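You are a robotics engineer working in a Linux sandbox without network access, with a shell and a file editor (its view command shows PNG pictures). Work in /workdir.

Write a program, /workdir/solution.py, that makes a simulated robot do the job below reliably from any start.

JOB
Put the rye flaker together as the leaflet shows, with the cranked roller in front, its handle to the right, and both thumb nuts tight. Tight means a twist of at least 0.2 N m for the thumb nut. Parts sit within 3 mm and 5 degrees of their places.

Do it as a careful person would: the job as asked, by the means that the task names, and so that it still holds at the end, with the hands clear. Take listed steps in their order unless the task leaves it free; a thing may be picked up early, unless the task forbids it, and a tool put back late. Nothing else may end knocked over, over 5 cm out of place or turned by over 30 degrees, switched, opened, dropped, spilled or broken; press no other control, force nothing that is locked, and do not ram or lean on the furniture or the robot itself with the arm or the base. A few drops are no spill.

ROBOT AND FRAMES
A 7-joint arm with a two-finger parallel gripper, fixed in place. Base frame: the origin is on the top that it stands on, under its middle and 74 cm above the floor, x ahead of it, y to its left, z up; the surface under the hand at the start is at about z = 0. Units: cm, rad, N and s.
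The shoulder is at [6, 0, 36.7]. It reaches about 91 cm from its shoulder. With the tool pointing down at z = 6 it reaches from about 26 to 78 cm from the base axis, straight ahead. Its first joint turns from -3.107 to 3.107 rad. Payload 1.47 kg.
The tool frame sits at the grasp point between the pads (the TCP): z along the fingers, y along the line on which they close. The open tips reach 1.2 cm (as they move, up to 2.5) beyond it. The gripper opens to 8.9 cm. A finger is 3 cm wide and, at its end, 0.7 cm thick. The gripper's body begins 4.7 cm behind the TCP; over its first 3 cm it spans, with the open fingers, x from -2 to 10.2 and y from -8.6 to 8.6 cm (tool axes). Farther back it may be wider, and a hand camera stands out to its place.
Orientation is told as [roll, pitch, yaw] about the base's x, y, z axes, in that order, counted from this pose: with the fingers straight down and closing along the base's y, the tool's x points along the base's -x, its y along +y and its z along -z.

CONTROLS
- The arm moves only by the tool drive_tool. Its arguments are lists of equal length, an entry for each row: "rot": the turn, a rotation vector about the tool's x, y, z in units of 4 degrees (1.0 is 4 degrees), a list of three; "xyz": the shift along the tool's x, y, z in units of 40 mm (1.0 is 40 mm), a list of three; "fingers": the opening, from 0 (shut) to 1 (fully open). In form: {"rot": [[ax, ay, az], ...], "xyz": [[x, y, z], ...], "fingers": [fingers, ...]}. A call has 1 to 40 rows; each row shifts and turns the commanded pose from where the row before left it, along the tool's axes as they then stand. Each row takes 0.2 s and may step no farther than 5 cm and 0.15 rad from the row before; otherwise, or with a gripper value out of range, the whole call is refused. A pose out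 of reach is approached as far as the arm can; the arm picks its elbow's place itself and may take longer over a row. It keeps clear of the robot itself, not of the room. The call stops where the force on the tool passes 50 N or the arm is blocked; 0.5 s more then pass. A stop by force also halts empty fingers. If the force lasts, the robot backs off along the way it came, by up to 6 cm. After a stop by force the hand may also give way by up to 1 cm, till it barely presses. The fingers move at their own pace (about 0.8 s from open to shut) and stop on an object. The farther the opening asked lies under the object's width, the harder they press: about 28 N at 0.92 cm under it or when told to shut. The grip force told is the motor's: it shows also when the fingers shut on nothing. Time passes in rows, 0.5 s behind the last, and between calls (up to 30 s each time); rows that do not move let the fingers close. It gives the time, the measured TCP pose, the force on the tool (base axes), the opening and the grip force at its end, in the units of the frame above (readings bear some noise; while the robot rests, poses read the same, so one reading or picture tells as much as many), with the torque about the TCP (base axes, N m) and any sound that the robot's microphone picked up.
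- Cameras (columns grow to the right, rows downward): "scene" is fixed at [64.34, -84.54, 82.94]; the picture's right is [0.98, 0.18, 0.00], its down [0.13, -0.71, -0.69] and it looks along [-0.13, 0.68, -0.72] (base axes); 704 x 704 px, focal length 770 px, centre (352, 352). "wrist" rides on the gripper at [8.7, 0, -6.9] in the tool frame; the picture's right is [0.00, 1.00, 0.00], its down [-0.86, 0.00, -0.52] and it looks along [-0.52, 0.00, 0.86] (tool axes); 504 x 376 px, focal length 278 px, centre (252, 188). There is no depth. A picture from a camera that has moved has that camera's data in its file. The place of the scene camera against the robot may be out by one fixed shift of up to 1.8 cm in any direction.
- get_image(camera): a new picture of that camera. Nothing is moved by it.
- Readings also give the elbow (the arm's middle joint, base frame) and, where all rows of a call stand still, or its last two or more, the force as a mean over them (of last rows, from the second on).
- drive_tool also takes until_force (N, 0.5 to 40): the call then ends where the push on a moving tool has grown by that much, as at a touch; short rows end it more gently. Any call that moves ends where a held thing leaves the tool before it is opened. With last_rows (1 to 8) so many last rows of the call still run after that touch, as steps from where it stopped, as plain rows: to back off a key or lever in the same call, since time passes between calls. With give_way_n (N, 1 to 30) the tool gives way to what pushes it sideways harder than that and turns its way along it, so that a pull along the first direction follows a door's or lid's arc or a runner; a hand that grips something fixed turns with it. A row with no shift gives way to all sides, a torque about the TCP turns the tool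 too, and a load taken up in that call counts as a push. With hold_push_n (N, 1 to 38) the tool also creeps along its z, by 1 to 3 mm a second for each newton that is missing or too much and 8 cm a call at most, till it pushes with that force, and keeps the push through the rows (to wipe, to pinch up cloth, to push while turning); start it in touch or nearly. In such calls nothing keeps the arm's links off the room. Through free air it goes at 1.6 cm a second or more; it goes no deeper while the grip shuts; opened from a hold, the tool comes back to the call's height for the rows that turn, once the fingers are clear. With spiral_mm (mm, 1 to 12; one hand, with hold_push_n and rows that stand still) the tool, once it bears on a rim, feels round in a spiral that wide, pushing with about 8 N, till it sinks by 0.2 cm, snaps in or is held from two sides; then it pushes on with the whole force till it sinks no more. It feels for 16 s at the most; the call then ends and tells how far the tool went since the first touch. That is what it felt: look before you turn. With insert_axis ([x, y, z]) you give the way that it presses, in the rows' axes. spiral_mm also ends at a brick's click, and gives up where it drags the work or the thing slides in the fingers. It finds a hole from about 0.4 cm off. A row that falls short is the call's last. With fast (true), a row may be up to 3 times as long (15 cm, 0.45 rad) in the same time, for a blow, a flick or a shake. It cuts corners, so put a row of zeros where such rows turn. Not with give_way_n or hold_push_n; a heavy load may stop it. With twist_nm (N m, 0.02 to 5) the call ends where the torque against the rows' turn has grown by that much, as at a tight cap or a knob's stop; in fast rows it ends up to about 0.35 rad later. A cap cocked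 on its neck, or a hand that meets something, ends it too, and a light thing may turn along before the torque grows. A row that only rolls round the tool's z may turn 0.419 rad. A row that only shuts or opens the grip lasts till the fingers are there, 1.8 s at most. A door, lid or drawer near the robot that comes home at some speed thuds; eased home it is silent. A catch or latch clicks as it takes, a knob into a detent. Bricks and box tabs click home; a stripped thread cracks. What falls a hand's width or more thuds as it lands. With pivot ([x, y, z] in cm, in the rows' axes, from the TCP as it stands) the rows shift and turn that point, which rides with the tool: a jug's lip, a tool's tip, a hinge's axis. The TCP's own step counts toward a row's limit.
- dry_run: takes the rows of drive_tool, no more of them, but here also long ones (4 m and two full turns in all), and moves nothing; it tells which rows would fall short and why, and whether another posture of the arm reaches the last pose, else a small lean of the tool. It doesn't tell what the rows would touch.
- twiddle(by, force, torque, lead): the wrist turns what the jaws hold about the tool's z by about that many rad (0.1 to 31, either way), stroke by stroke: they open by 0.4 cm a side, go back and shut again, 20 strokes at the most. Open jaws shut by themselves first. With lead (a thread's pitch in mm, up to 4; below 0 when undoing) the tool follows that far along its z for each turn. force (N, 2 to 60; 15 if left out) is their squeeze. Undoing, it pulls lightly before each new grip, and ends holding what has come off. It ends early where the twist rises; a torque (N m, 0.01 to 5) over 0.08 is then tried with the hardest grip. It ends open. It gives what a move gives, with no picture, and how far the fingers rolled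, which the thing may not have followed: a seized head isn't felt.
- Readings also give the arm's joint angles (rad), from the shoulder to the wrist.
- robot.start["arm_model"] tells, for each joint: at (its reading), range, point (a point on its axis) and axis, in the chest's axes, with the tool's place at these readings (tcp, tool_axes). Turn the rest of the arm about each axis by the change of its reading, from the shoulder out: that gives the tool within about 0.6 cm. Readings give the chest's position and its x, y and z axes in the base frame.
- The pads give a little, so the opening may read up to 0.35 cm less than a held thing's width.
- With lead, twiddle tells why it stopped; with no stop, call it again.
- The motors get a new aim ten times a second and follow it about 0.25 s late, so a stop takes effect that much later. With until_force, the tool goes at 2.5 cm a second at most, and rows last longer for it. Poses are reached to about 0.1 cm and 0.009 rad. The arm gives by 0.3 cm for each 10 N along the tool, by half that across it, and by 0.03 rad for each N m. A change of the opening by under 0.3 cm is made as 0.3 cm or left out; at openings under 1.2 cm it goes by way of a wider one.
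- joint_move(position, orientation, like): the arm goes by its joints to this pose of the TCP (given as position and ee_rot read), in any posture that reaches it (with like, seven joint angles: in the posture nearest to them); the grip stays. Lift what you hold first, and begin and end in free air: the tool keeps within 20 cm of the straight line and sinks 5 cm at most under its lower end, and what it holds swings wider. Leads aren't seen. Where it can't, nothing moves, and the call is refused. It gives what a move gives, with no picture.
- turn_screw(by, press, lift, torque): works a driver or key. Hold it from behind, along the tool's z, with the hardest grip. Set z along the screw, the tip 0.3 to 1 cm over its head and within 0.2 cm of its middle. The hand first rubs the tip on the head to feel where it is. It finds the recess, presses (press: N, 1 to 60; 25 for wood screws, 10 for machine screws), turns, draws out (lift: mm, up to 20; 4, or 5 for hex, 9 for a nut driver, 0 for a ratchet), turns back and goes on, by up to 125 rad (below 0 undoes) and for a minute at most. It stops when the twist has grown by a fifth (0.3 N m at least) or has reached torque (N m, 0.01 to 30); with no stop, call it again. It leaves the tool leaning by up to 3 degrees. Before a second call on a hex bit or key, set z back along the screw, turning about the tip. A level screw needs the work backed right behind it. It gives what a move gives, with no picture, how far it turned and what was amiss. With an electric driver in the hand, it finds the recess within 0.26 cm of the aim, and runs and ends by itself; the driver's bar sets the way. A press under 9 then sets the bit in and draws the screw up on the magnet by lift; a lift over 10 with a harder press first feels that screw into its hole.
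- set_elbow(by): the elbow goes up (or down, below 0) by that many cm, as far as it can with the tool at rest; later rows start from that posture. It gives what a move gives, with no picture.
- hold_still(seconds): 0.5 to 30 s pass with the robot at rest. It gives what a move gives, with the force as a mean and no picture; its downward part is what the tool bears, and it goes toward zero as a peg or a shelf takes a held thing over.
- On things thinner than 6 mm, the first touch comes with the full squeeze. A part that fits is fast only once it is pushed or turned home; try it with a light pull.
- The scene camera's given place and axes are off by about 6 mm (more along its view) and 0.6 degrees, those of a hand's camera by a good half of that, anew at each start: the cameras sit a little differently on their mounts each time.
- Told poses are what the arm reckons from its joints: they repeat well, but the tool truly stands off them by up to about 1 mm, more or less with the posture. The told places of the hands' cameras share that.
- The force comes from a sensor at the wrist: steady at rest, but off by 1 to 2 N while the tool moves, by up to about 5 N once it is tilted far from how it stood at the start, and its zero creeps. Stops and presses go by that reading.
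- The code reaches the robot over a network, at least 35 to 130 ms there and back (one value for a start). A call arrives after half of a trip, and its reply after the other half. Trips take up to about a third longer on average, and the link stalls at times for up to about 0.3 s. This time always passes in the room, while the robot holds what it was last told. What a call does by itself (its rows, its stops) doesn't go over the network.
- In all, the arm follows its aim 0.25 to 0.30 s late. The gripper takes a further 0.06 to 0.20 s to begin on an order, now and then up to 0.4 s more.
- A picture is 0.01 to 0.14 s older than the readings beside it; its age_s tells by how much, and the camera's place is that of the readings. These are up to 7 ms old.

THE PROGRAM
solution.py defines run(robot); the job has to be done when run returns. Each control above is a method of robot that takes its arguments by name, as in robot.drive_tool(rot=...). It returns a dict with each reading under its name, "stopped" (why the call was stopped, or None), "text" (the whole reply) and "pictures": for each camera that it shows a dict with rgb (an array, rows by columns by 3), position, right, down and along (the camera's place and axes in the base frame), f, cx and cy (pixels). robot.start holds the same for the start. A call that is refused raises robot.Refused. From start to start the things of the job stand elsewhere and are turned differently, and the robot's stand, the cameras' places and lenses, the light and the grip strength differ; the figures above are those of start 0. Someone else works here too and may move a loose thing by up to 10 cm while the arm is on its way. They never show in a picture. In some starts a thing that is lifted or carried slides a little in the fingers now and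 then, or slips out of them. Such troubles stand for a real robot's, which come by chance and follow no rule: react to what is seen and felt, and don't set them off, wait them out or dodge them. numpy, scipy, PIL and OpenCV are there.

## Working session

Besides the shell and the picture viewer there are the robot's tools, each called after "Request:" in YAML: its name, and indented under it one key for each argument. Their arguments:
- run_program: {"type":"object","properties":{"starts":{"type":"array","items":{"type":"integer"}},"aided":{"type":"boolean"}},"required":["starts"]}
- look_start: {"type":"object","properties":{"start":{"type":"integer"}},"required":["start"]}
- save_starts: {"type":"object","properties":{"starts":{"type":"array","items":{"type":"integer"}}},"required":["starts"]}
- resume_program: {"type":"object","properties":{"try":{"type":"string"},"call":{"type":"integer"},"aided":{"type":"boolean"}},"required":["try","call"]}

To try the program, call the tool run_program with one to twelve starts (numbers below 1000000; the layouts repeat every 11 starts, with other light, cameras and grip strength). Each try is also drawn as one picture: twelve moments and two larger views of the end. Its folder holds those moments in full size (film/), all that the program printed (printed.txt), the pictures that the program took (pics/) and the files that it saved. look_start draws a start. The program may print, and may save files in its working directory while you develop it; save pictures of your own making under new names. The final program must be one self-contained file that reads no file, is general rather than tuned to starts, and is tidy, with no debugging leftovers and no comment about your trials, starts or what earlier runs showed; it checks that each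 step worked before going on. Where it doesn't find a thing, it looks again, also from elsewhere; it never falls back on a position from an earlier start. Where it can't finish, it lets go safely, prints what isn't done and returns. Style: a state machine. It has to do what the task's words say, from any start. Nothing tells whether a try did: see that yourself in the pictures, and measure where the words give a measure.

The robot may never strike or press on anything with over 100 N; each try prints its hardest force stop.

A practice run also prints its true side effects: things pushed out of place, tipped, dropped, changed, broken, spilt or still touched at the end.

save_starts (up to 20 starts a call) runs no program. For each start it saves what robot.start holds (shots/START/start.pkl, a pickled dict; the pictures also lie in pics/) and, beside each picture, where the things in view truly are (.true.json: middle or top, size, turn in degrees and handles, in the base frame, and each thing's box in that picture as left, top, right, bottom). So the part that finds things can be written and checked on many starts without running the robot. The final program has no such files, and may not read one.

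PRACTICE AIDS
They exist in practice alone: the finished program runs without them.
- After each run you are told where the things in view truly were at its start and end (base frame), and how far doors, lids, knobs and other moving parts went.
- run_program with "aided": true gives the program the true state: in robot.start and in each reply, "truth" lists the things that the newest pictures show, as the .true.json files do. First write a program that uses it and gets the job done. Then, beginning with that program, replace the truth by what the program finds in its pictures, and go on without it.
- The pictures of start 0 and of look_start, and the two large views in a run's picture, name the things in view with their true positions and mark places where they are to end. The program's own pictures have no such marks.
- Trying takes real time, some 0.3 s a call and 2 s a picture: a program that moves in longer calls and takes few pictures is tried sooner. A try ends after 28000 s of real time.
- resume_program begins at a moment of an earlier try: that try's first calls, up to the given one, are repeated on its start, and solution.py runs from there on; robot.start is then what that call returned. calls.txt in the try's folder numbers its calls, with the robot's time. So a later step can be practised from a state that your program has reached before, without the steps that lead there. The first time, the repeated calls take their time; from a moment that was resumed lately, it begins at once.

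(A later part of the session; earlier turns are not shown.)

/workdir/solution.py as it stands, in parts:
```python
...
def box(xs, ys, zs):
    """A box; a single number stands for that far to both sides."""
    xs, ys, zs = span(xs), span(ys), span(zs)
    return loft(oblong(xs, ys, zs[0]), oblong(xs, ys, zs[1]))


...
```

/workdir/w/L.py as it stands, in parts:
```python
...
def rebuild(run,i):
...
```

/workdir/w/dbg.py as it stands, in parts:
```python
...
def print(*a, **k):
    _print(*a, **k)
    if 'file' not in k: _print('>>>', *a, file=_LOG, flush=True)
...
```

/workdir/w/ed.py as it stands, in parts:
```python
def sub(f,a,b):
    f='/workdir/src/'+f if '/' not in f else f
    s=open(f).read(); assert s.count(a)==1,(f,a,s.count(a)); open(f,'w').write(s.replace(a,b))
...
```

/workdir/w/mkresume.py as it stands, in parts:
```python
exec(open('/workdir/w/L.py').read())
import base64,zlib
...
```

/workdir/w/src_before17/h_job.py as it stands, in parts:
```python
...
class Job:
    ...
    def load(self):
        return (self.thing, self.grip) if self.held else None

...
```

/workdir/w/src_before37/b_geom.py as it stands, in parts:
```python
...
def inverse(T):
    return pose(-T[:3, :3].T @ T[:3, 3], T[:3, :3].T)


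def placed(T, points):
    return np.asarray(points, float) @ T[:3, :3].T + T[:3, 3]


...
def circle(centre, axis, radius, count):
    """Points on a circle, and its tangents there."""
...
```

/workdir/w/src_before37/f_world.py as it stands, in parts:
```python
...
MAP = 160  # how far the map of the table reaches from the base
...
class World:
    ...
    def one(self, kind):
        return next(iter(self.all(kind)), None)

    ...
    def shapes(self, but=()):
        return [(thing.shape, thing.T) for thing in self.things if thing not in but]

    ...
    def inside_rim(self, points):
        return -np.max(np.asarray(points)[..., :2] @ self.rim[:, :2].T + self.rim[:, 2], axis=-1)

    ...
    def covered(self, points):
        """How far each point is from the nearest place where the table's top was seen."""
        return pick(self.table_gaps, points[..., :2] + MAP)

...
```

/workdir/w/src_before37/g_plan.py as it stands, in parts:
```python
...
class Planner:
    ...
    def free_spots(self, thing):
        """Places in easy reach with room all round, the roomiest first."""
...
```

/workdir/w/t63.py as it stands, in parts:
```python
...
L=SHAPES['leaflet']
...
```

View /workdir/w/a.png

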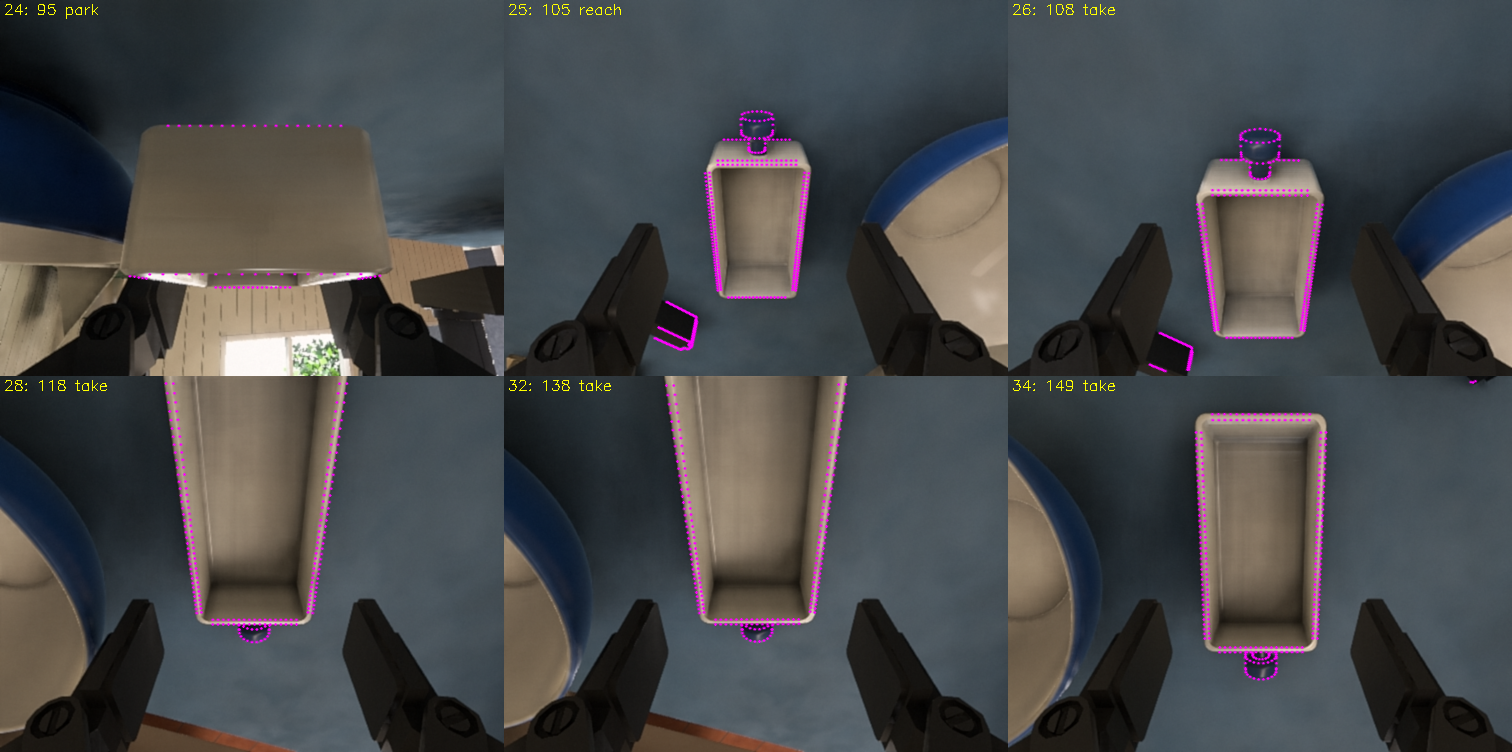

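```bash
cd /workdir && cat src/f_world.py; cat src/g_plan.py
```

```text
# ---------------------------------------------------------------- what stands where

MAP = 160  # how far the map of the table reaches from the base


class Thing:
    def __init__(self, kind, T, carrier=None):
        self.kind, self.shape, self.T = kind, SHAPES[kind], T
        self.carrier = carrier  # the rest, holder or frame that it sits in
        self.fallen = False  # it may lie in any way
        self.propped = False  # it lies on or against something

    @property
    def at(self):
        return self.T[:3, 3]

    @property
    def middle(self):
        return placed(self.T, self.shape.middle)


class World:
    """The things, the table and the walls, as far as they are known."""

    def __init__(self, joints):
        self.joints = joints
        self.things = []
        self.seated = {}  # the part in each finished step's seat
        self.unknown = 28.0  # things that have not been recognised may stand this high
        self.table = np.zeros((0, 2))
        self.table_gaps = None
        self.rim = self.walls = np.zeros((0, 3))

    def all(self, kind):
        return [thing for thing in self.things if thing.kind == kind]

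    def one(self, kind):
        return next(iter(self.all(kind)), None)

    def loose(self, kind):
        return [thing for thing in self.all(kind) if thing not in self.seated.values()]

    def missing(self):
        wanted = collections.Counter(step.kind for step in STEPS)
        return list((wanted - collections.Counter(thing.kind for thing in self.things)).elements())

    def forget(self, thing):
        self.things = [other for other in self.things if thing not in (other, other.carrier)]

    def riders(self, carrier):
        return [thing for thing in self.things if thing.carrier is carrier]

    def free_slots(self, carrier):
        """The poses in which the rest or the holder could take a part."""
        slots = [carrier.T @ pose(slot) for slot in CARRIED[carrier.kind][1]]
        slots = [T for T in slots if all(gap(T, rider.T)[0] > 2 for rider in self.riders(carrier))]
        return [T @ spin(2, angle) for T in slots for angle in (0, PI)]

    def shapes(self, but=()):
        return [(thing.shape, thing.T) for thing in self.things if thing not in but]

    def move(self, thing, T):
        for rider in self.riders(thing):
            rider.T = T @ inverse(thing.T) @ rider.T
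        thing.T = T

    def add_table(self, view):
        """Widen the known table. Till the leaflet tells where its front is, all its edges count as walls."""
        self.table = np.unique(np.round(np.vstack([self.table, view.table_points()]) * 2) / 2, axis=0)
        self.rim = self.walls = ConvexHull(self.table).equations
        unseen = np.ones((2 * MAP + 1, 2 * MAP + 1), np.uint8)
        x, y = np.clip(np.round(self.table).astype(int) + MAP, 0, 2 * MAP).T
        unseen[y, x] = 0
        self.table_gaps = cv2.distanceTransform(unseen, cv2.DIST_L2, 3)
        if self.one("leaflet"):
            self.square_walls()

    def square_walls(self):
        along, back = self.one("leaflet").T[:2, :2].T
        self.walls = np.array([(*n, -np.max(self.table @ n)) for n in (along, -along, back)])

    def inside_rim(self, points):
        return -np.max(np.asarray(points)[..., :2] @ self.rim[:, :2].T + self.rim[:, 2], axis=-1)

    def cells(self, centre=None, radius=95.0):
        """Places on the table, a centimetre apart."""
        centre = self.joints.shoulder if centre is None else centre
        steps = np.arange(-radius, radius + 1)
        cells = np.array(np.meshgrid(steps, steps, [0.0])).reshape(3, -1).T
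        cells = cells[np.linalg.norm(cells, axis=1) <= radius] + (centre[0], centre[1], 0)
        return cells[self.inside_rim(cells) > 0]

    def covered(self, points):
        """How far each point is from the nearest place where the table's top was seen."""
        return pick(self.table_gaps, points[..., :2] + MAP)

    def hides(self, eye, point, but):
        return any(shape.crossing(placed(inverse(T), eye), placed(inverse(T), [point]), 0.3)[0] < 1
                   for shape, T in self.shapes(but) + [(STAND, np.eye(4))])

    def room(self, shape, T, but=(), most=3.0):
        """The least room round a placed shape, the table left aside."""
        corners = placed(T, shape.corners)
        least = min(most, -np.max(corners[:, :2] @ self.walls[:, :2].T + self.walls[:, 2]) - 1.5)
        for other, U in self.shapes(but) + [(STAND, np.eye(4))]:
            least = apart(shape, T, other, U, least) if least > -1 else least
        return least

    def hand_room(self, T, width, but=(), most=3.0):
        """The least room round the hand; its body is counted with a margin."""
        fingers = finger_shape(width)
        return min(self.room(fingers, T, but, most), placed(T, fingers.corners)[:, 2].min(),
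                   self.room(BODY, T, but, most + 0.5) - 0.5, placed(T, BODY.corners)[:, 2].min() - 0.5)

    def arm_room(self, q, but=()):
        balls = self.joints.balls(q)
        least = min(balls[:, 2].min(), -np.max(balls[:4, :2] @ self.walls[:, :2].T + self.walls[:, 2]) - 1.5)
        for other, U in self.shapes(but):
            least = other.nearest(placed(inverse(U), balls), least)
        return least - 6.0


# ---------------------------------------------------------------- planning grips and ways

APPROACH = 7.0  # the hand stops this far back from a grip to look
LIFT = 2.2  # a part is clear of its slot when lifted by this much
OVER_ALL = 31.0  # nothing on the table stands this high
SNUG = 0.12  # the least room that the fingers need
NARROW = 1.0  # in a tight spot they open by only this much more than a part's width
DEEP = 1.3  # and reach up to this far past the point that they pinch
STRADDLE = 2.8  # the opening that has the catcher's knob between the fingers
TURNED_DROP = 0.6  # a part that was turned over may be let go this high over the table
PITCHES = np.radians([0, 10, -10, 20, -20, 30, -30, 38, -38, 45, -45, 52, 60])
MOVES = [move for move in itertools.product((0, -1, 1), (0, -1, 1), (1, 0)) if any(move)]


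class Grip:
    """A way to hold a thing: `hold` is the thing's pose in the tool's axes, `lie` how it is to be set down."""

    def __init__(self, hold, pinch, pitch, lie, turning):
        self.hold, self.width, self.lie = hold, pinch.width, lie
        self.drop = TURNED_DROP * turning
        self.cost = pinch.cost + 3.0 * abs(pitch)
        self.opening = min(self.width + 2.0, FULL_OPEN)
        self.loose = min(max(self.width + 0.9, 1.3), FULL_OPEN)
        self.place = None  # where it was planned to set the thing down
        self.topples = False  # the thing will not stay in that lie

    def tool(self, T):
        """The tool's pose when the thing has the pose T."""
        return T @ inverse(self.hold)


def grips(kind, T, lie, pitches=PITCHES, dearest=np.inf):
    """The ways to grip a thing at the pose T that is to be set down in this lie, the best liked first."""
    found, up = [], T[:3, :3] @ lie[2, :3]
    turning = up[2] < 0.85
    for pinch, side, pitch in itertools.product([p for p in PINCHES[kind] if p.cost < dearest], SIDES, pitches):
        closing = side * T[:3, :3] @ roll_of(kind, T)[:3, :3].T @ pinch.closing
        if abs(closing[2]) > 0.5 or abs(closing @ up) > 0.05:
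            continue
        tool = closing_along(closing, pitch)
        across, _, ahead = tool[:3, :3].T
        tip = placed(T, pinch.point) + pinch.past * ahead
        floor = (pinch.low + lie[2, 3] if lie[2, 2] > 0.9 else 0.15) - TURNED_DROP * turning
        tip += up * max(0, floor + 1.55 * abs(across @ up) - placed(lie @ inverse(T), tip)[2])
        tip[2] = max(tip[2], 0.15 + 1.55 * abs(across[2]) + (pinch.width / 2 + 1.8) * abs(closing[2]))
        if ahead @ up < -0.45:
            tool = shifted(tool, tip - tip_reach(pinch.width) * ahead)
            found.append(Grip(inverse(tool) @ T, pinch, np.arccos(min(-ahead[2], -ahead @ up, 1)), lie, turning))
    return sorted(found, key=lambda grip: grip.cost)


def closing_along(closing, pitch, at=(0, 0, 0)):
    """A tool pose with the fingers closing along this line."""
    return tool_pose(at, np.arctan2(-closing[0], closing[1]), pitch, np.arcsin(closing[2]))


def backed(T, by):
    """The tool drawn back along its fingers."""
    return T @ pose((0, 0, -by))


def dense(poses, step=1.5):
    """The poses and others between them."""
    found = [poses[0]]
    for A, B in zip(poses, poses[1:]):
        count = int(np.ceil(max(gap(A, B)[0] / step, 1e-3)))
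        found += [between(A, B, (k + 1) / count) for k in range(count)]
    return found


class Planner:
    def __init__(self, world):
        self.world, self.joints = world, world.joints
        self.barred = []  # tool poses that the robot would not go to
        self.snags = []  # tool poses at which something went wrong

    def posture(self, T, but=(), near=None):
        """Joint angles for a tool pose with the arm clear, or None."""
        if any(far < 2.0 and angle < 0.1 for far, angle in (gap(T, U) for U in self.barred)):
            return None
        q = self.joints.solve(T, near)
        return q if q is not None and self.world.arm_room(q, but) > 0.5 else None

    def followed(self, tools, but=()):
        """The arm's posture at the first of these tool poses, if it can go on through the rest."""
        first = q = self.posture(tools[0], but)
        for T in tools[1:]:
            q = None if q is None else self.posture(T, but, q)
        return None if q is None else first

    # ------------------------------------------------------------ taking and putting

    def pick_cost(self, thing, T, grip, but=()):
        """What it costs to take a thing from the pose T with this grip; inf if it can't be done."""
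        tool, skip = grip.tool(T), (thing, *but)
        tools = [backed(tool, APPROACH), tool, shifted(tool, LIFT * UP)]
        q = self.followed(tools, skip)
        if q is None or apart(finger_shape(grip.width + 0.6), tool, thing.shape, T, 1.0) < SNUG:
            return np.inf
        least = min(self.world.hand_room(U, grip.width, skip, 0.6) for U in tools[1:])
        for U in dense(tools[:2], 2.5):
            least = min(least, self.world.hand_room(U, grip.opening, skip, 0.6))
            if min(least, *(apart(s, U, thing.shape, T, 1.0) for s in (finger_shape(grip.opening), BODY))) < SNUG:
                return np.inf
        cramped = 1.5 * (0.6 - least) + 0.2 * (2.5 - self.world.room(BODY, tool, skip, 2.5))
        hidden = sum(self.world.hides(placed(U, HAND_CAMERA[:3, 3]), placed(T, thing.shape.middle), skip)
                     for U in tools[:2])
        failed = sum(far < APPROACH + 1 and angle < 0.25 for far, angle in (gap(tool, U) for U in self.snags))
        return cramped + 0.7 * hidden + failed + self.joints.strain(q)

    def put_cost(self, thing, path, grip, carrier=None, but=()):
        """What it costs to lead a held thing along the path and let it go; inf if it can't be done."""
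        world, skip, end = self.world, (thing, *but), grip.tool(path[-1])
        inside = (*skip, carrier, *world.riders(carrier)) if carrier else skip
        least = world.hand_room(end, grip.loose, skip, 0.5)
        for T in path[:0:-1] + dense(path, 2.5):
            least = min(least, world.hand_room(grip.tool(T), grip.width, skip, 0.5))
            if least < SNUG or world.room(thing.shape, T, inside, 0.5) < 0.4:
                return np.inf
        away = [end, shifted(end, APPROACH * UP)]
        q = self.followed([grip.tool(T) for T in path] + away[1:], skip)
        if q is None or min(world.hand_room(U, grip.loose, skip, 0.5) for U in dense(away, 2.5)) < SNUG:
            return np.inf
        return max(0.0, 0.5 - least) + max(0.0, abs(q[6]) - 2.5)

    def ways_in(self, thing, step, but=()):
        """The ways by which a part may go to its seat: a cost, and poses in the frame's axes."""
        seat, ways = pose(step.seat), []
        if step.kind == "catcher":
            stops = [stop for stop in (-5.0, -6.0, -7.7) if self.shove(stop, (thing, *but), 0.45)]
            for start, stop in itertools.product((-11.9, -9.5, -7.7, -6.0, -5.0), stops):
                moves = ((0, start, 13.5), (0, start, 0.1), (0, stop, 0.1))
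                if start <= stop:
                    ways.append((0.4 * (start + 11.9) - 0.3 * (stop + 5.0), [shifted(seat, by) for by in moves]))
        else:
            lift = STUD_TOP + 1.5 - step.seat[2] + (2.0 if "roller" in step.kind else 0.0)
            for k in range(TURNS[step.kind]):
                end = seat @ spin(2, 2 * PI * k / TURNS[step.kind]) @ roll_of(thing.kind, thing.T)
                ways.append((0.0, [shifted(end, lift * UP), end]))
        return sorted(ways, key=lambda way: way[0])

    def way_in(self, thing, ways, grip, but=()):
        """The cheapest of these ways with this grip: its cost and its poses."""
        frame, best = self.world.one("frame"), (np.inf, None)
        for extra, path in ways:
            if extra + 0.4 < best[0]:
                cost = extra + self.put_cost(thing, [frame.T @ T for T in path], grip, frame, but)
                best = min(best, (cost, path), key=lambda way: way[0])
        return best

    def seating(self, thing, step, but=()):
        """The best few grips with which the part can go into its seat, with their costs."""
        pitches = PITCHES[np.abs(PITCHES) < {"nut": 0.01, "catcher": 0.6}.get(step.kind, 0.4)]
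        lie = resting(thing.kind, roll_of(thing.kind, thing.T))
        ways, found = self.ways_in(thing, step, but), []
        for grip in grips(thing.kind, shifted(lie, 10 * UP), lie, pitches, dearest=1):
            if len(found) < 16:
                cost = grip.cost + self.way_in(thing, ways, grip, but)[0]
                found += [(cost, grip)] if np.isfinite(cost) else []
        return sorted(found, key=lambda choice: choice[0])

    def direct(self, thing, T, seating):
        """The best of the seating grips with which a thing can be taken from the pose T, or None."""
        best = (np.inf, None)
        for cost, grip in seating:
            if cost < best[0] and T[2, :3] @ grip.lie[2, :3] > 0.85:
                best = min(best, (cost + self.pick_cost(thing, T, grip), grip), key=lambda choice: choice[0])
        return best[1]

    def free_spots(self, thing):
        """Places in easy reach with room all round, the roomiest first."""
        world = self.world
        cells = world.cells(radius=60.0)[::7]
        cells = cells[np.linalg.norm(cells[:, :2] - self.joints.shoulder[:2], axis=1) > 34]
        ring = circle(np.zeros(3), UP, thing.shape.radius + 2, 12)[0]
        bare = (world.covered(cells[:, None] + ring).max(1) < 3) & (world.covered(cells) < 2)
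        room = (world.inside_rim(cells) - 5) * bare
        for shape, T in world.shapes([thing]):
            nearest = placed(T, np.clip(placed(inverse(T), cells), shape.low, shape.high))
            room = np.minimum(room, np.linalg.norm((nearest - cells)[:, :2], axis=1))
< truncated lines 305-328 >
...ts seat; or None."""
        for place, carrier in self.places(thing, T, grip):
            path = [shifted(place, 5 * UP), shifted(place, grip.drop * UP * (carrier is None))]
            if np.isfinite(self.put_cost(thing, path, grip, carrier)):
                if not seating or grip.topples or self.direct(thing, place, seating[:6]):
                    return place, carrier
                if self.fetch(thing, place, seating, as_it_lies=False):
                    return place, carrier
        return None

    def fetch(self, thing, T, seating=(), as_it_lies=True):
        """The best grip that takes a thing from T to a better place, or turns it more upright; or None."""
        ways = better_lies(thing.kind, T)
        for lie in ways if as_it_lies else ways[:-1]:
            choices = [(grip.cost + self.pick_cost(thing, T, grip), grip) for grip in grips(thing.kind, T, lie)]
            for cost, grip in sorted(choices, key=lambda choice: choice[0])[:8]:
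                grip.place = np.isfinite(cost) and self.parking(thing, T, grip, seating)
                if grip.place:
                    return grip
        return None

    def deepest(self, thing, tool, width):
        """How far the tool must be drawn back till the fingers have room round a thing; inf if that is too far."""
        back = 0.0
        for _ in range(4):
            T = backed(tool, back)
            room = apart(finger_shape(width + 0.6), T, thing.shape, thing.T, 0.2)
            for opening in (width + NARROW, width):
                room = min(room, self.world.hand_room(T, opening, [thing], 0.2)) if room > back - DEEP else room
            if room >= SNUG:
                return back
            back += SNUG + 0.03 - room
            if back > DEEP:
                break
        return np.inf

    def odd_grips(self, thing):
        """Tool poses and pinches of any sort, tried at random, that have room round a thing; the best first."""
        rng, T, found = np.random.default_rng(len(self.snags)), thing.T, []
        pinches = [pinch for pinch in odd_pinches(thing.kind) if abs(T[2, :3] @ pinch.closing) < 0.88]
        for k in rng.integers(len(pinches), size=2500):
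            pinch, aside = pinches[k], rng.choice((-1.0, -0.5, 0.0, 0.0, 0.5, 1.0))
            closing = rng.choice(SIDES) * T[:3, :3] @ pinch.closing
            tool = closing_along(closing, rng.choice(PITCHES), placed(T, pinch.point))
            tool = tool @ pose((aside, 0, DEEP - tip_reach(pinch.width)))
            if len(found) < 150 and tool[2, 2] < -0.45 and (back := self.deepest(thing, tool, pinch.width)) < DEEP:
                lever = np.linalg.norm(pinch.point - thing.shape.filling.mean(0))
                cost = lever + 1.5 * back + abs(aside) + 3 * np.arccos(min(-tool[2, 2], 1))
                found.append((backed(tool, back), pinch._replace(cost=cost)))
        return sorted(found, key=lambda way: way[1].cost)

    def salvage(self, thing):
        """A grip that gets a thing out of a tight spot, if only to let it topple on a free place; or None."""
        hanging = resting(thing.kind, pose(turn=thing.T[:3, :3]))
        for tool, pinch in self.odd_grips(thing):
            for lie in better_lies(thing.kind, thing.T) + [hanging]:
                grip = Grip(inverse(tool) @ thing.T, pinch, 0.0, lie, True)
                grip.opening, grip.topples = min(grip.width + NARROW, FULL_OPEN), lie is hanging
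                if not np.isfinite(self.pick_cost(thing, thing.T, grip)):
                    break
                grip.place = grip.tool(lie)[2, 2] < -0.45 and self.parking(thing, thing.T, grip, ())
                if grip.place:
                    return grip
        return None

    def outlets(self, thing):
        """Straight shifts along the table that bring a thing nearer or more into the open, the best first."""
        def merit(by):
            T = shifted(thing.T, by)
            room = self.world.room(thing.shape, T, [thing], 6.0)
            return room, room - 0.5 * max(abs(self.joints.radius(T[:3, 3]) - 48) - 18, 0) - 0.05 * np.linalg.norm(by)

        (first_room, first), found = merit(np.zeros(3)), []
        for way in circle(np.zeros(3), UP, 1.0, 60)[0]:
            for far in range(1, 13):
                room, gain = merit(far * way)
                if room < min(first_room, 0.0) - 0.4 or self.world.inside_rim(thing.middle + far * way) < 8:
                    break
                found += [(gain, far * way)] if far % 3 == 0 and gain > first + 0.3 else []
        return [by for _, by in sorted(found, key=lambda outlet: -outlet[0])]

    def dragging(self, thing):
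        """A tool pose with the shut fingers on a thing, and a shift that draws it to a better place; or None."""
        def fits(tools):
            clear = all(self.world.hand_room(T, 0.0, [thing], 0.3) > SNUG for T in dense(tools))
            return clear and self.followed(tools, [thing]) is not None

        shape, starts = thing.shape, []
        sky = placed(inverse(thing.T), 1000 * UP)
        tops = placed(thing.T, sky + shape.crossing(sky, shape.filling)[:, None] * (shape.filling - sky))
        tops = sorted(tops, key=lambda top: np.linalg.norm((top - thing.middle)[:2]))[:45:8]
        for top, pitch, yaw in itertools.product(tops, PITCHES, np.arange(0, 2 * PI, PI / 12)):
            tool = tool_pose((0, 0, 0), yaw, pitch)
            tool = shifted(tool, top - placed(tool, (-1.55 * np.sign(tool[2, 0].round(2)), 0, tip_reach(0.0))))
            if len(starts) < 30 and fits([tool]) and fits([tool, backed(tool, APPROACH)]):
                starts.append(tool)
        for by, tool in itertools.product(self.outlets(thing)[:20], starts):
            end = shifted(tool, by)
            if fits([end, tool]) and fits([end, backed(end, APPROACH)]):
                return tool, by
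        return None

    def moves(self, step):
        """What might be taken next, the best first: a thing, a grip or None, and whether it is only set down."""
        frame = self.world.one("frame")
        yield from ((thing, self.fetch(thing, thing.T), True) for thing in self.shut_in_by(step))
        parts = sorted(self.world.loose(step.kind), key=lambda thing: (
            thing.carrier is not frame, not thing.fallen, abs(self.joints.radius(thing.at) - 45)))
        first = parts[:1] if parts[0].fallen else parts
        seating = self.seating(parts[0], step, parts[1:] if parts[0].carrier is frame else ())
        if seating:
            yield from ((thing, self.direct(thing, thing.T, seating), False) for thing in first)
            yield from ((thing, self.fetch(thing, thing.T, seating), True) for thing in first)
            others = self.in_the_way(parts[0].at, lambda away: self.can_take(parts[0], away))
        else:
            others = self.in_the_way(placed(frame.T, (0, -6, 0)), lambda away: self.seating(parts[0], step, away))
        yield from ((other, self.fetch(other, other.T), True) for other in others)
        yield from ((thing, self.salvage(thing), True) for thing in (first if seating else others))
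        yield from ((thing, self.direct(thing, thing.T, seating), False) for thing in parts[len(first):])

    def move_for(self, step):
        return next((move for move in self.moves(step) if move[1]), None)

    def can_take(self, thing, but=()):
        return any(np.isfinite(self.pick_cost(thing, thing.T, grip, but))
                   for lie in better_lies(thing.kind, thing.T) for grip in grips(thing.kind, thing.T, lie))

    def in_the_way(self, at, works):
        """The fewest loose parts round a place without which something works."""
        loose = [thing for thing in self.world.things if thing.kind in PINCHES and not thing.carrier]
        away = sorted(loose, key=lambda thing: np.linalg.norm(thing.middle - at))[:6]
        if not works(away):
            return []
        for thing in away[::-1]:
            fewer = [other for other in away if other is not thing]
            away = fewer if works(fewer) else away
        return away

    def shut_in_by(self, step):
        """The parts that could no longer be taken once this step is done."""
        world, frame = self.world, self.world.one("frame")
        near = [thing for thing in world.things if thing.kind in PINCHES and not thing.carrier
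                and thing.kind != step.kind and np.linalg.norm(thing.at - frame.at) < 20]
        world.things.append(Thing(step.kind, frame.T @ pose(step.seat), frame))
        shut_in = [thing for thing in near if not self.can_take(thing)]
        world.things.pop()
        return shut_in

    def shove(self, out, but, margin):
        """An opening and tool poses that push the catcher home from this far out; or None.

        A finger is on each side of its knob, or else the back of the shut fingers is on the knob's end.
        """
        frame = self.world.one("frame")

        def astride(y, side, lean):
            tool = tool_pose((0, 0, 0), side * PI / 2, -side * lean)
            corner = placed(tool, (-side * 1.55, 0, tip_reach(STRADDLE)))
            return frame.T @ shifted(tool, (0, y - 5.5, 2.6 + 3.1 * np.sin(lean)) - corner)

        def end_on(y, yaw):
            return frame.T @ tool_pose((0, y - 8.2, 2.9 + tip_reach(0.0)), yaw)

        ways = [(STRADDLE, astride(out - 0.6, side, first), astride(0.3, side, last))
                for last, first, side in itertools.product((0.33, 0.45, 0.55), (0.33, 0.15, 0.0), SIDES)]
        for opening, start, end in ways + [(0.0, end_on(out - 1.0, yaw), end_on(0.3, yaw)) for yaw in (0, PI)]:
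            tools = [shifted(start, 6 * UP), start, end, backed(end, APPROACH + 2)]
            if self.followed(tools, but) is not None and self.world.hand_room(start, opening, but) > margin:
                if all(self.world.hand_room(T, opening, but, 0.5) > 0.2 for T in dense(tools)):
                    return opening, tools
        return None

    # ------------------------------------------------------------ ways through the air

    def room_at(self, T, q, width, load):
        """The least room round the arm, the hand and its load (a thing and its grip, or None)."""
        but = load[:1] if load else ()
        least = min(self.world.hand_room(T, width, but), self.world.arm_room(q, but))
        if load:
            least = min(least, self.world.room(load[0].shape, T @ load[1].hold, but), self.lowest(T, width, load))
        return least

    @staticmethod
    def lowest(T, width, load):
        shapes = [(finger_shape(width), T), (BODY, T)] + ([(load[0].shape, T @ load[1].hold)] if load else [])
        return min(placed(U, shape.corners)[:, 2].min() for shape, U in shapes)

    def is_free(self, T, q, width, load):
        return self.lowest(T, width, load) > self.world.unknown and self.room_at(T, q, width, load) > 2.0

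    def viewpoints(self, target, distance, turns=(0, 0.8, -0.8, 1.6, -1.6, 2.4, -2.4),
                   pitches=(0.45, 0.25, 0.65, 0.05, 0.85, 1.0)):
        """Free tool poses from which the camera has the target before it."""
        for turn, pitch in itertools.product(turns, pitches):
            T = tool_pose((0, 0, 0), self.joints.bearing(target) + PI + turn, pitch)
            T = shifted(T, target - placed(T @ HAND_CAMERA, (0, -0.1 * distance, distance)))
            q = self.posture(T)
            if q is not None and self.is_free(T, q, FULL_OPEN, None):
                yield T

    def lifts(self, T, q, width, load):
        """Ways up from this pose into free air, searched in small steps: cost, corners and last posture."""
        here, top = min(self.room_at(T, q, width, load), 1.5), OVER_ALL - self.lowest(T, width, load)
        moves = MOVES[:1] + [tuple(np.round(-T[:3, 2], 2))] + MOVES[1:]
        queue, tried, found = [(0.0, 0.0, [(0, 0, 0)], (0, 0, 0), q)], set(), {}
        while queue and len(tried) < 400:
            _, cost, corners, last, near = heapq.heappop(queue)
            cell = tuple(round(2 * x) for x in corners[-1])
            if cell in tried:
                continue
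            tried.add(cell)
            U, height = shifted(T, corners[-1]), corners[-1][2]
            near = self.joints.solve(U, near) if any(cell) else q
            room = -np.inf if near is None else self.room_at(U, near, width, load)
            if room < min(here, 0.6) - 0.15:
                continue
            cost += 3 * max(0.0, here - room)
            if room > 2.0 and self.lowest(U, width, load) > self.world.unknown:
                found.setdefault(round(height), (cost, [shifted(T, corner) for corner in corners], near))
                if height >= top:
                    break
            stride = 2 if room > 1.5 else 1
            for move in moves if room > 0.6 else moves[:2]:
                total = cost + stride * np.linalg.norm(move) + (move != last) * (0.5 if move == MOVES[0] else 1.5)
                to = tuple(a + stride * b for a, b in zip(corners[-1], move))
                way = (corners[:-1] if move == last else corners) + [to]
                heapq.heappush(queue, (total - 1.8 * min(to[2], top) - 3 * min(room, 2.0), total, way, move, near))
        ways = list(found.values())
        return ways + [way for way in (self.levelled(*way, width, load) for way in ways[::2]) if way]

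    def levelled(self, cost, corners, q, width, load):
        """A way up that goes on to turn a slanted tool straight down; None if it is not slanted or has no room."""
        T = corners[-1]
        if T[2, 2] < -0.95:
            return None
        axis = np.cross(UP, T[:3, 2])
        level = pose(T[:3, 3], turned(axis / np.linalg.norm(axis) * np.arccos(-T[2, 2])) @ T[:3, :3])
        for share in (0.25, 0.5, 0.75, 1.0):
            q = self.joints.solve(between(T, level, share), q if share < 1 else None)
            if q is None or not self.is_free(between(T, level, share), q, width, load):
                return None
        return cost + 8.0, corners + [level], q

    def sweep_is_clear(self, start, end, width, load):
        count = int(np.abs((end - start) * (2.5, 2, 1, 1.5, 1, 1, 0.5)).max() / 0.1) + 2
        postures = np.linspace(start, end, count)
        return all(self.is_free(self.joints.forward(q)[0], q, width, load)
                   for q in postures[np.argsort(np.abs(np.arange(count) - count / 2))])

    def route(self, T, q, goal, width, load):
        """A way from the pose T to the goal: the corners and the top posture of a way up from each."""
        q_goal = self.joints.solve(goal)
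        if q_goal is None:
            return None
        pairs = itertools.product(self.lifts(T, q, width, load), self.lifts(goal, q_goal, width, load))
        pairs = sorted(pairs, key=lambda pair: sum(cost + 5 * self.joints.strain(q) for cost, _, q in pair))
        for (_, up, q_start), (_, down, q_end) in pairs:
            if self.sweep_is_clear(q_start, q_end, width, load):
                return up, q_start, down, q_end
        return None
```

```bash
cd /workdir && grep -n "def free_spots" -A42 src/g_plan.py | sed -n 8,45p; python3 - <<'E'
import json,glob,collections
import numpy as np
KN={'flaker frame','enamel catcher','bronze bearing','black keeper','green panel','cranked roller','plain roller','top plate','copper hopper','thumb nut','panel holder','roller rest','leaflet'}
seen=collections.defaultdict(dict)
for f in glob.glob('/workdir/shots/*/pics/*.true.json'):
    s=int(f.split('/')[3]); d=json.load(open(f))
    items=d if isinstance(d,list) else d.get('things',d)
    for t in items:
        if isinstance(t,dict) and t.get('name') not in KN: seen[s%11][t['name']]=(t.get('centre') or t.get('top'),t.get('size'))
for k in sorted(seen): print(k,seen[k])
E
```

```text
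179-        room = (world.inside_rim(cells) - 5) * bare
180-        for shape, T in world.shapes([thing]):
181-            nearest = placed(T, np.clip(placed(inverse(T), cells), shape.low, shape.high))
182-            room = np.minimum(room, np.linalg.norm((nearest - cells)[:, :2], axis=1))
183-        for T in self.snags:
184-            room = np.minimum(room, np.linalg.norm((T[:3, 3] - cells)[:, :2], axis=1))
185-        merit = np.minimum(room, thing.shape.radius + 7) - 0.03 * np.linalg.norm(cells - thing.at, axis=1)
186-        for _ in range(4):
187-            best = merit.argmax()
188-            yield cells[best]
189-            merit[np.linalg.norm(cells - cells[best], axis=1) < 8] = -np.inf
190-
191-    def places(self, thing, T, grip):
192-        """Poses in which a thing taken from T might be set down, each with the rest or holder that would take it."""
193-        slotted = grip.lie[:3, :3] if CARRIER.get(thing.kind) == "rest" else np.eye(3)
194-        if thing.kind in CARRIER and slotted[2] @ grip.lie[2, :3] > 0.9 and not grip.topples:
195-            for carrier in self.world.all(CARRIER[thing.kind]):
196-                yield from ((slot @ pose(turn=slotted), carrier) for slot in self.world.free_slots(carrier))
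197-            if all(lie[2, :3] @ grip.lie[2, :3] < 0.95 for lie in lies(thing.kind)):
198-                return
199-        heading = yaw_of(grip.tool(T)) - self.joints.bearing(T[:3, 3]) - yaw_of(grip.tool(grip.lie))
200-        poses = [upright(spot[0], spot[1], self.joints.bearing(spot) + heading + turn) @ grip.lie
201-                 for spot in self.free_spots(thing) for turn in (0, 0.8, -0.8, 1.6, -1.6, 2.4, -2.4, PI)]
202-        poses.sort(key=lambda U: max(self.joints.strain(self.joints.solve(backed(grip.tool(U), APPROACH))), 0.2))
203-        yield from ((U, None) for U in poses)
204-
205-    def parking(self, thing, T, grip, seating):
206-        """A place to which this grip can bring a thing from T, and from which it can go on to its seat; or None."""
207-        for place, carrier in self.places(thing, T, grip):
208-            path = [shifted(place, 5 * UP), shifted(place, grip.drop * UP * (carrier is None))]
209-            if np.isfinite(self.put_cost(thing, path, grip, carrier)):
210-                if not seating or grip.topples or self.direct(thing, place, seating[:6]):
211-                    return place, carrier
212-                if self.fetch(thing, place, seating, as_it_lies=False):
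213-                    return place, carrier
214-        return None
0 {'cereal bowl': ([31.4, 47.0, 3.4], [15.0, 14.8, 6.8])}
```

View /workdir/runs/038_start55/film.png

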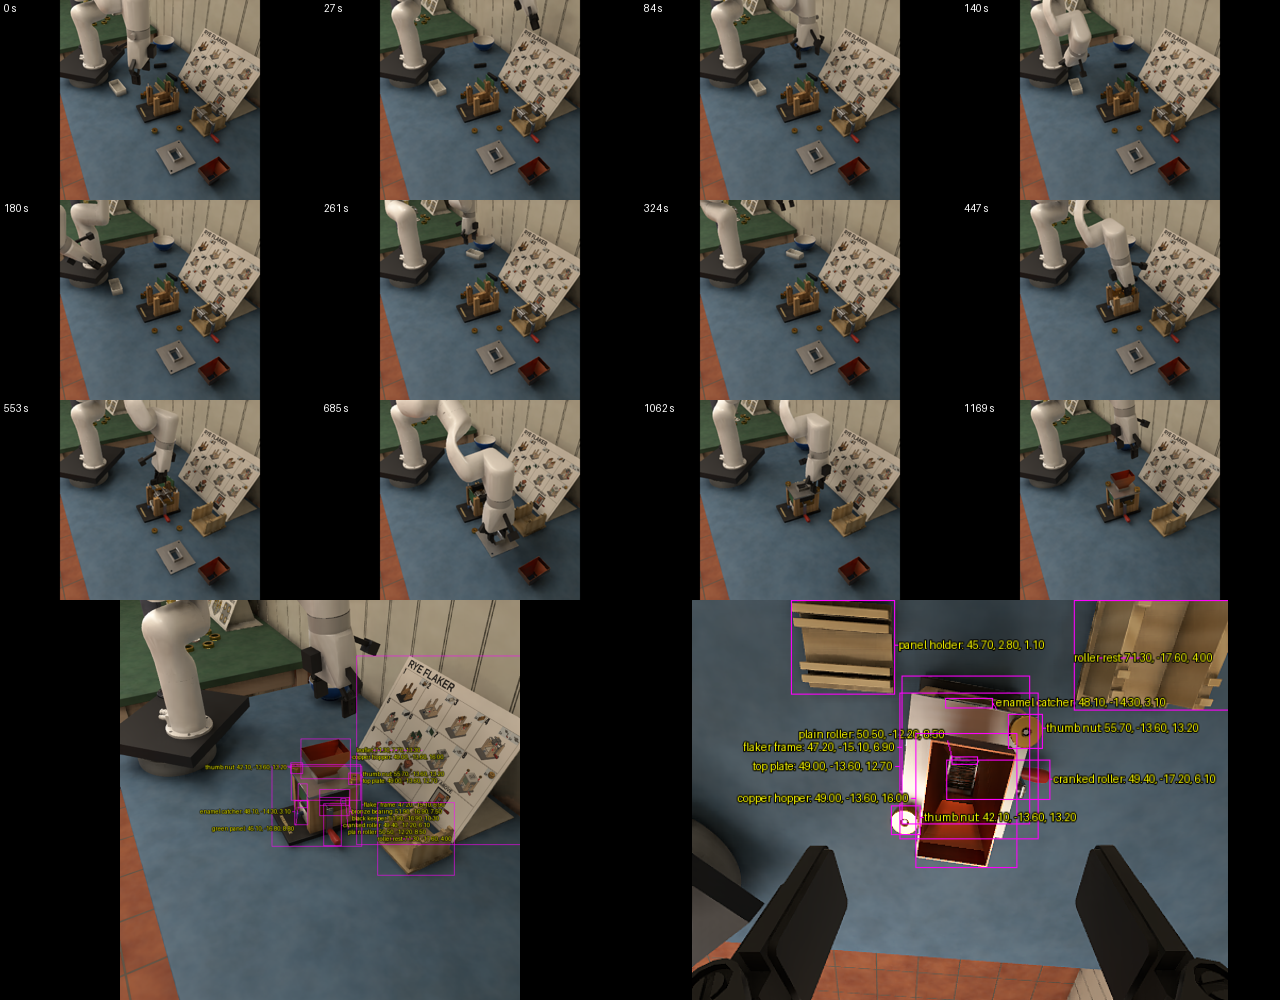

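```bash
cd /workdir && cat > w/t72.py <<'E'
exec(open('/workdir/w/L.py').read())
ims=[]
for s in range(55,66):
    run='038_start%d'%s; sh=load(run+'/')
    i=next(k for k,p in enumerate(sh) if p['state']=='reach')
    sh,J,W,P=rebuild(run,i)
    im=np.clip(255-W.table_gaps*45,0,255).astype(np.uint8); im=cv2.cvtColor(im,cv2.COLOR_GRAY2BGR)
    k=2; im=cv2.resize(im,None,fx=k,fy=k,interpolation=cv2.INTER_NEAREST)
    for sp,T in W.shapes():
        cv2.polylines(im,[cv2.convexHull(((placed(T,sp.corners)[:,:2]+MAP)*k).astype(np.int32))],True,(0,0,255),1)
    for sp in P.free_spots(W.one('catcher')): cv2.circle(im,tuple(((sp[:2]+MAP)*k).astype(int)),4,(0,200,0),-1)
    cv2.circle(im,((6+MAP)*k,MAP*k),60*k,(255,0,0),1)
    im=im[(MAP-90)*k:(MAP+90)*k,(MAP-60)*k:(MAP+110)*k][::-1].copy(); cv2.putText(im,str(s),(5,20),0,.7,(0,255,255),2); ims.append(im)
ims.append(ims[-1]*0)
cv2.imwrite('/workdir/w/a.png',np.vstack([np.hstack(ims[i:i+4]) for i in (0,4,8)]))
E
python3 w/t72.py
```

```text
(no output)
```

View /workdir/w/a.png

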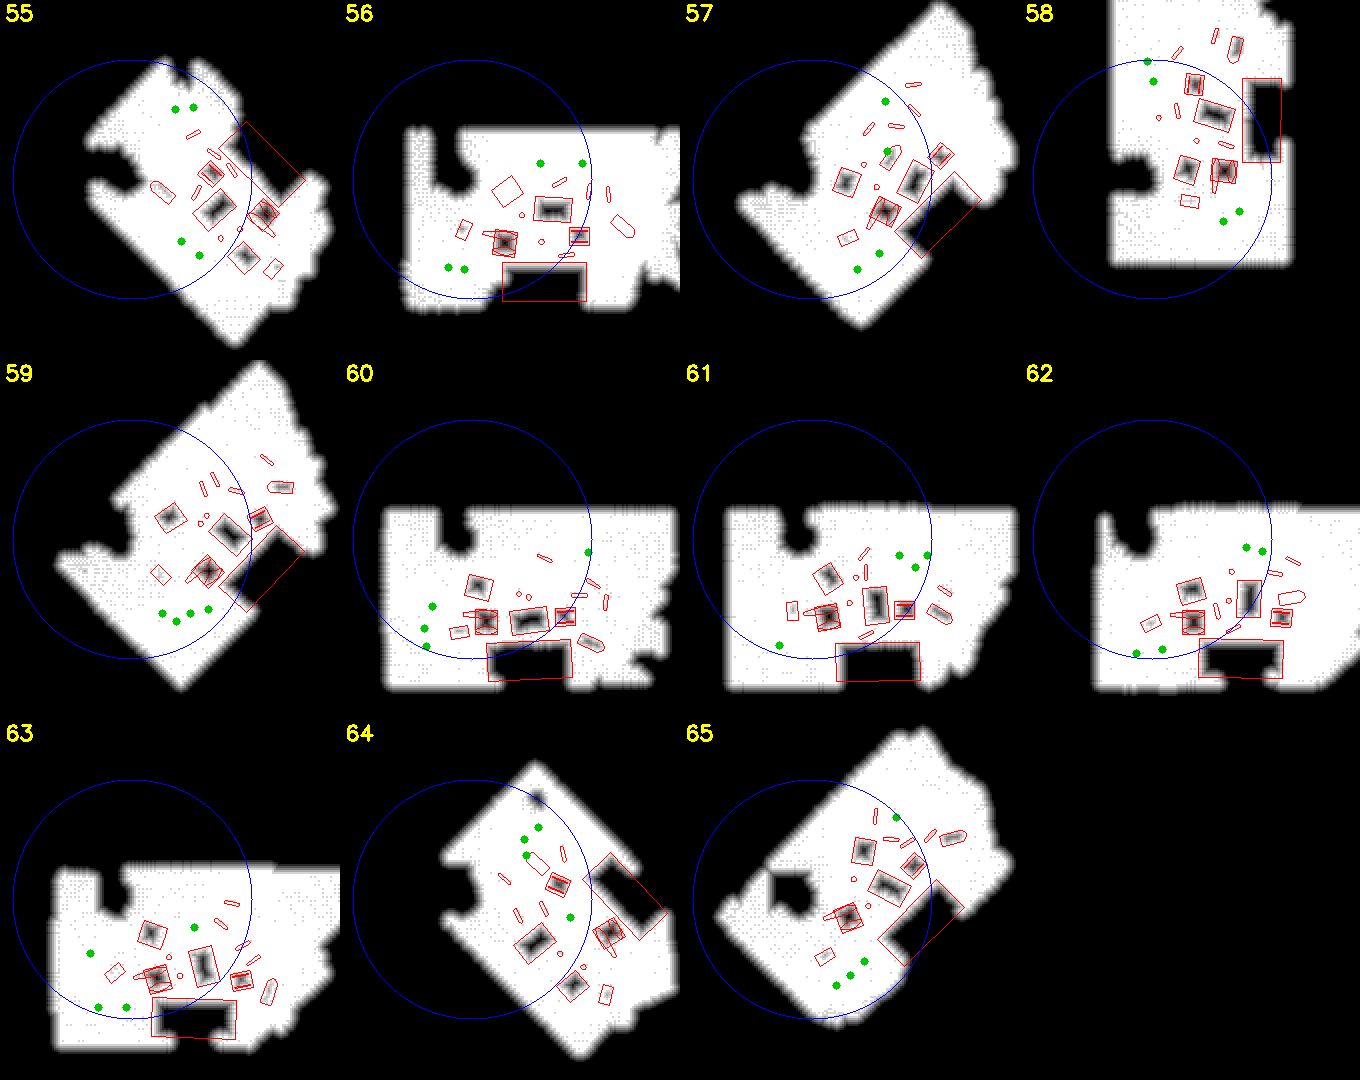

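```bash
cd /workdir && python3 - <<'E'
exec(open('w/ed.py').read())
sub('f_world.py','''    def hides(self, eye, point, but):''','''    def clearance(self, cells, but=()):
        """How far each of these places on the table is from the nearest known thing."""
        nearest = [placed(T, np.clip(placed(inverse(T), cells), shape.low, shape.high)) for shape, T in self.shapes(but)]
        return np.linalg.norm((np.array(nearest) - cells)[..., :2], axis=2).min(0)

    def strange_places(self):
        """Places where something that was not recognised hides the table."""
        cells = self.cells(radius=75.0)
        cells = cells[(self.covered(cells) > 2.5) & (np.linalg.norm(cells, axis=1) > 30)]
        return cells[self.clearance(cells) > 3]

    def hides(self, eye, point, but):''')
sub('g_plan.py','''        room = (world.inside_rim(cells) - 5) * bare
        for shape, T in world.shapes([thing]):
            nearest = placed(T, np.clip(placed(inverse(T), cells), shape.low, shape.high))
            room = np.minimum(room, np.linalg.norm((nearest - cells)[:, :2], axis=1))
        for T in self.snags:
            room = np.minimum(room, np.linalg.norm((T[:3, 3] - cells)[:, :2], axis=1))
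''','''        room = np.minimum((world.inside_rim(cells) - 5) * bare, world.clearance(cells, [thing]))
        for at, radius in [(T[:3, 3], 0.0) for T in self.snags] + [(at, OVERHANG) for at in world.strange_places()]:
            room = np.minimum(room, np.linalg.norm((at - cells)[:, :2], axis=1) - radius)
''')
sub('g_plan.py','''SNUG = 0.12''','''OVERHANG = 7.0  # an unknown thing may reach this far past the patch of table that it hides
SNUG = 0.12''')
E
awk 'length>120 {print FILENAME": "FNR}' src/*.py; python3 w/t72.py
```

```text
src/f_world.py: 101
```

View /workdir/w/a.png

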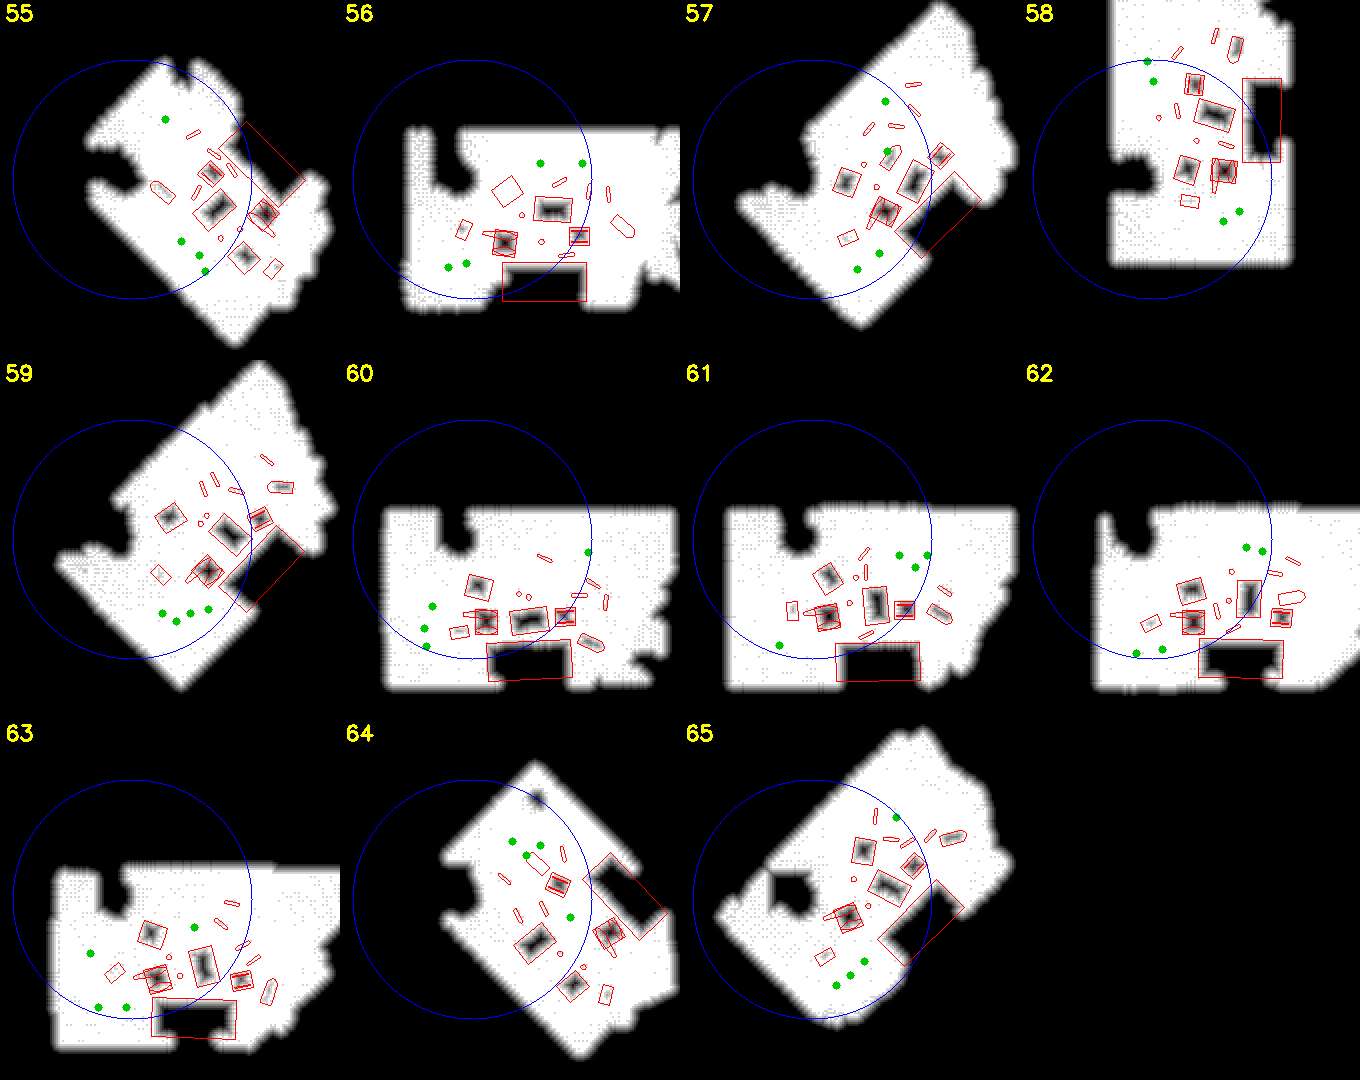

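```bash
cd /workdir && python3 - <<'E'
exec(open('w/ed.py').read())
sub('f_world.py','''        nearest = [placed(T, np.clip(placed(inverse(T), cells), shape.low, shape.high)) for shape, T in self.shapes(but)]
''','''        nearest = [placed(T, np.clip(placed(inverse(T), cells), box.low, box.high)) for box, T in self.shapes(but)]
''')
E
awk 'length>120 {print FILENAME": "FNR}' src/*.py
(python3 w/t9.py 0 1 2 3 4 5 > w/r1.txt 2>&1 &) ; python3 w/t9.py 6 7 8 9 10 > w/r2.txt 2>&1; sleep 45; cat w/r1.txt w/r2.txt | grep -cE "hopp p"; grep -oE "FAIL|NOROUTE|NOQ|Traceback" w/r1.txt w/r2.txt; cat w/r1.txt w/r2.txt | cut -c1-110
python3 build.py && wc -l solution.py && sed -n 1,25p solution.py; python3 -m pyflakes solution.py 2>&1 | head; grep -nE "open\(|pickle|truth|start [0-9]|trial|debug|TODO|sleep" solution.py
```

```text
11

 0 (park catc p38 w5.6) catc p0 w5.6 y-11.9,-6.0 14s | bear p0 w1.6 1s | bear p20 w1.6 2s | cran p0 w4.0 1s | 
 1 (park catc p20 w5.6) detour detour catc p0 w5.6 y-11.9,-6.0 18s | bear p0 w1.6 1s | bear p0 w1.6 1s | (park
 2 catc p0 w5.6 y-6.0,-6.0 7s | bear p0 w1.6 1s | bear p0 w1.6 1s | cran p0 w4.0 1s | plai p0 w3.0 1s | keep p
 3 catc p10 w5.6 y-11.9,-5.0 5s | bear p0 w1.6 1s | bear p0 w1.6 1s | cran p0 w4.0 1s | plai p0 w3.0 1s | keep
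 4 catc p20 w5.6 y-7.7,-5.0 6s | bear p0 w1.6 1s | bear p0 w1.6 1s | cran p0 w4.0 1s | plai p0 w3.0 1s | keep 
 5 (park catc p30 w5.6) catc p0 w5.6 y-7.7,-6.0 19s | bear p0 w1.6 1s | (park bear p10 w7.9) bear p0 w1.6 3s |
 6 (park catc p0 w5.6) catc p0 w5.6 y-9.5,-6.0 18s | bear p0 w1.6 1s | bear p10 w1.6 1s | cran p0 w4.0 1s | pl
 7 (park catc p20 w5.6) catc p0 w5.6 y-11.9,-6.0 19s | bear p0 w1.6 2s | (park bear p30 w1.6) bear p0 w1.6 7s 
 8 (park catc p30 w2.2) catc p0 w5.6 y-11.9,-6.0 17s | bear p0 w1.6 1s | bear p0 w1.6 1s | (park nut p10 w2.6)
 9 catc p0 w5.6 y-11.9,-6.0 6s | bear p0 w1.6 1s | bear p0 w1.6 1s | cran p0 w3.0 1s | plai p10 w3.0 1s | keep
 10 (park catc p10 w5.6) detour catc p0 w5.6 y-11.9,-6.0 21s | bear p0 w1.6 1s | bear p0 w1.6 1s | bend6,2 cra
2519 solution.py
"""Put the rye flaker together as its leaflet shows.

Lengths are in cm, angles in rad, forces in N. A pose is a 4 x 4 matrix in the base frame.
The parts are found by their colours and measured by fitting their edges in the hand camera's
pictures. A state machine (class Job) takes them through the leaflet's steps.
"""
import collections
import contextlib
import copy
import functools
import heapq
import itertools

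import cv2
import numpy as np
from scipy import ndimage
from scipy.spatial import ConvexHull
from scipy.spatial.transform import Rotation

PI = np.pi
UP = np.array([0.0, 0.0, 1.0])


# ---------------------------------------------------------------- poses and shapes
python3.13: No module named pyflakes
```

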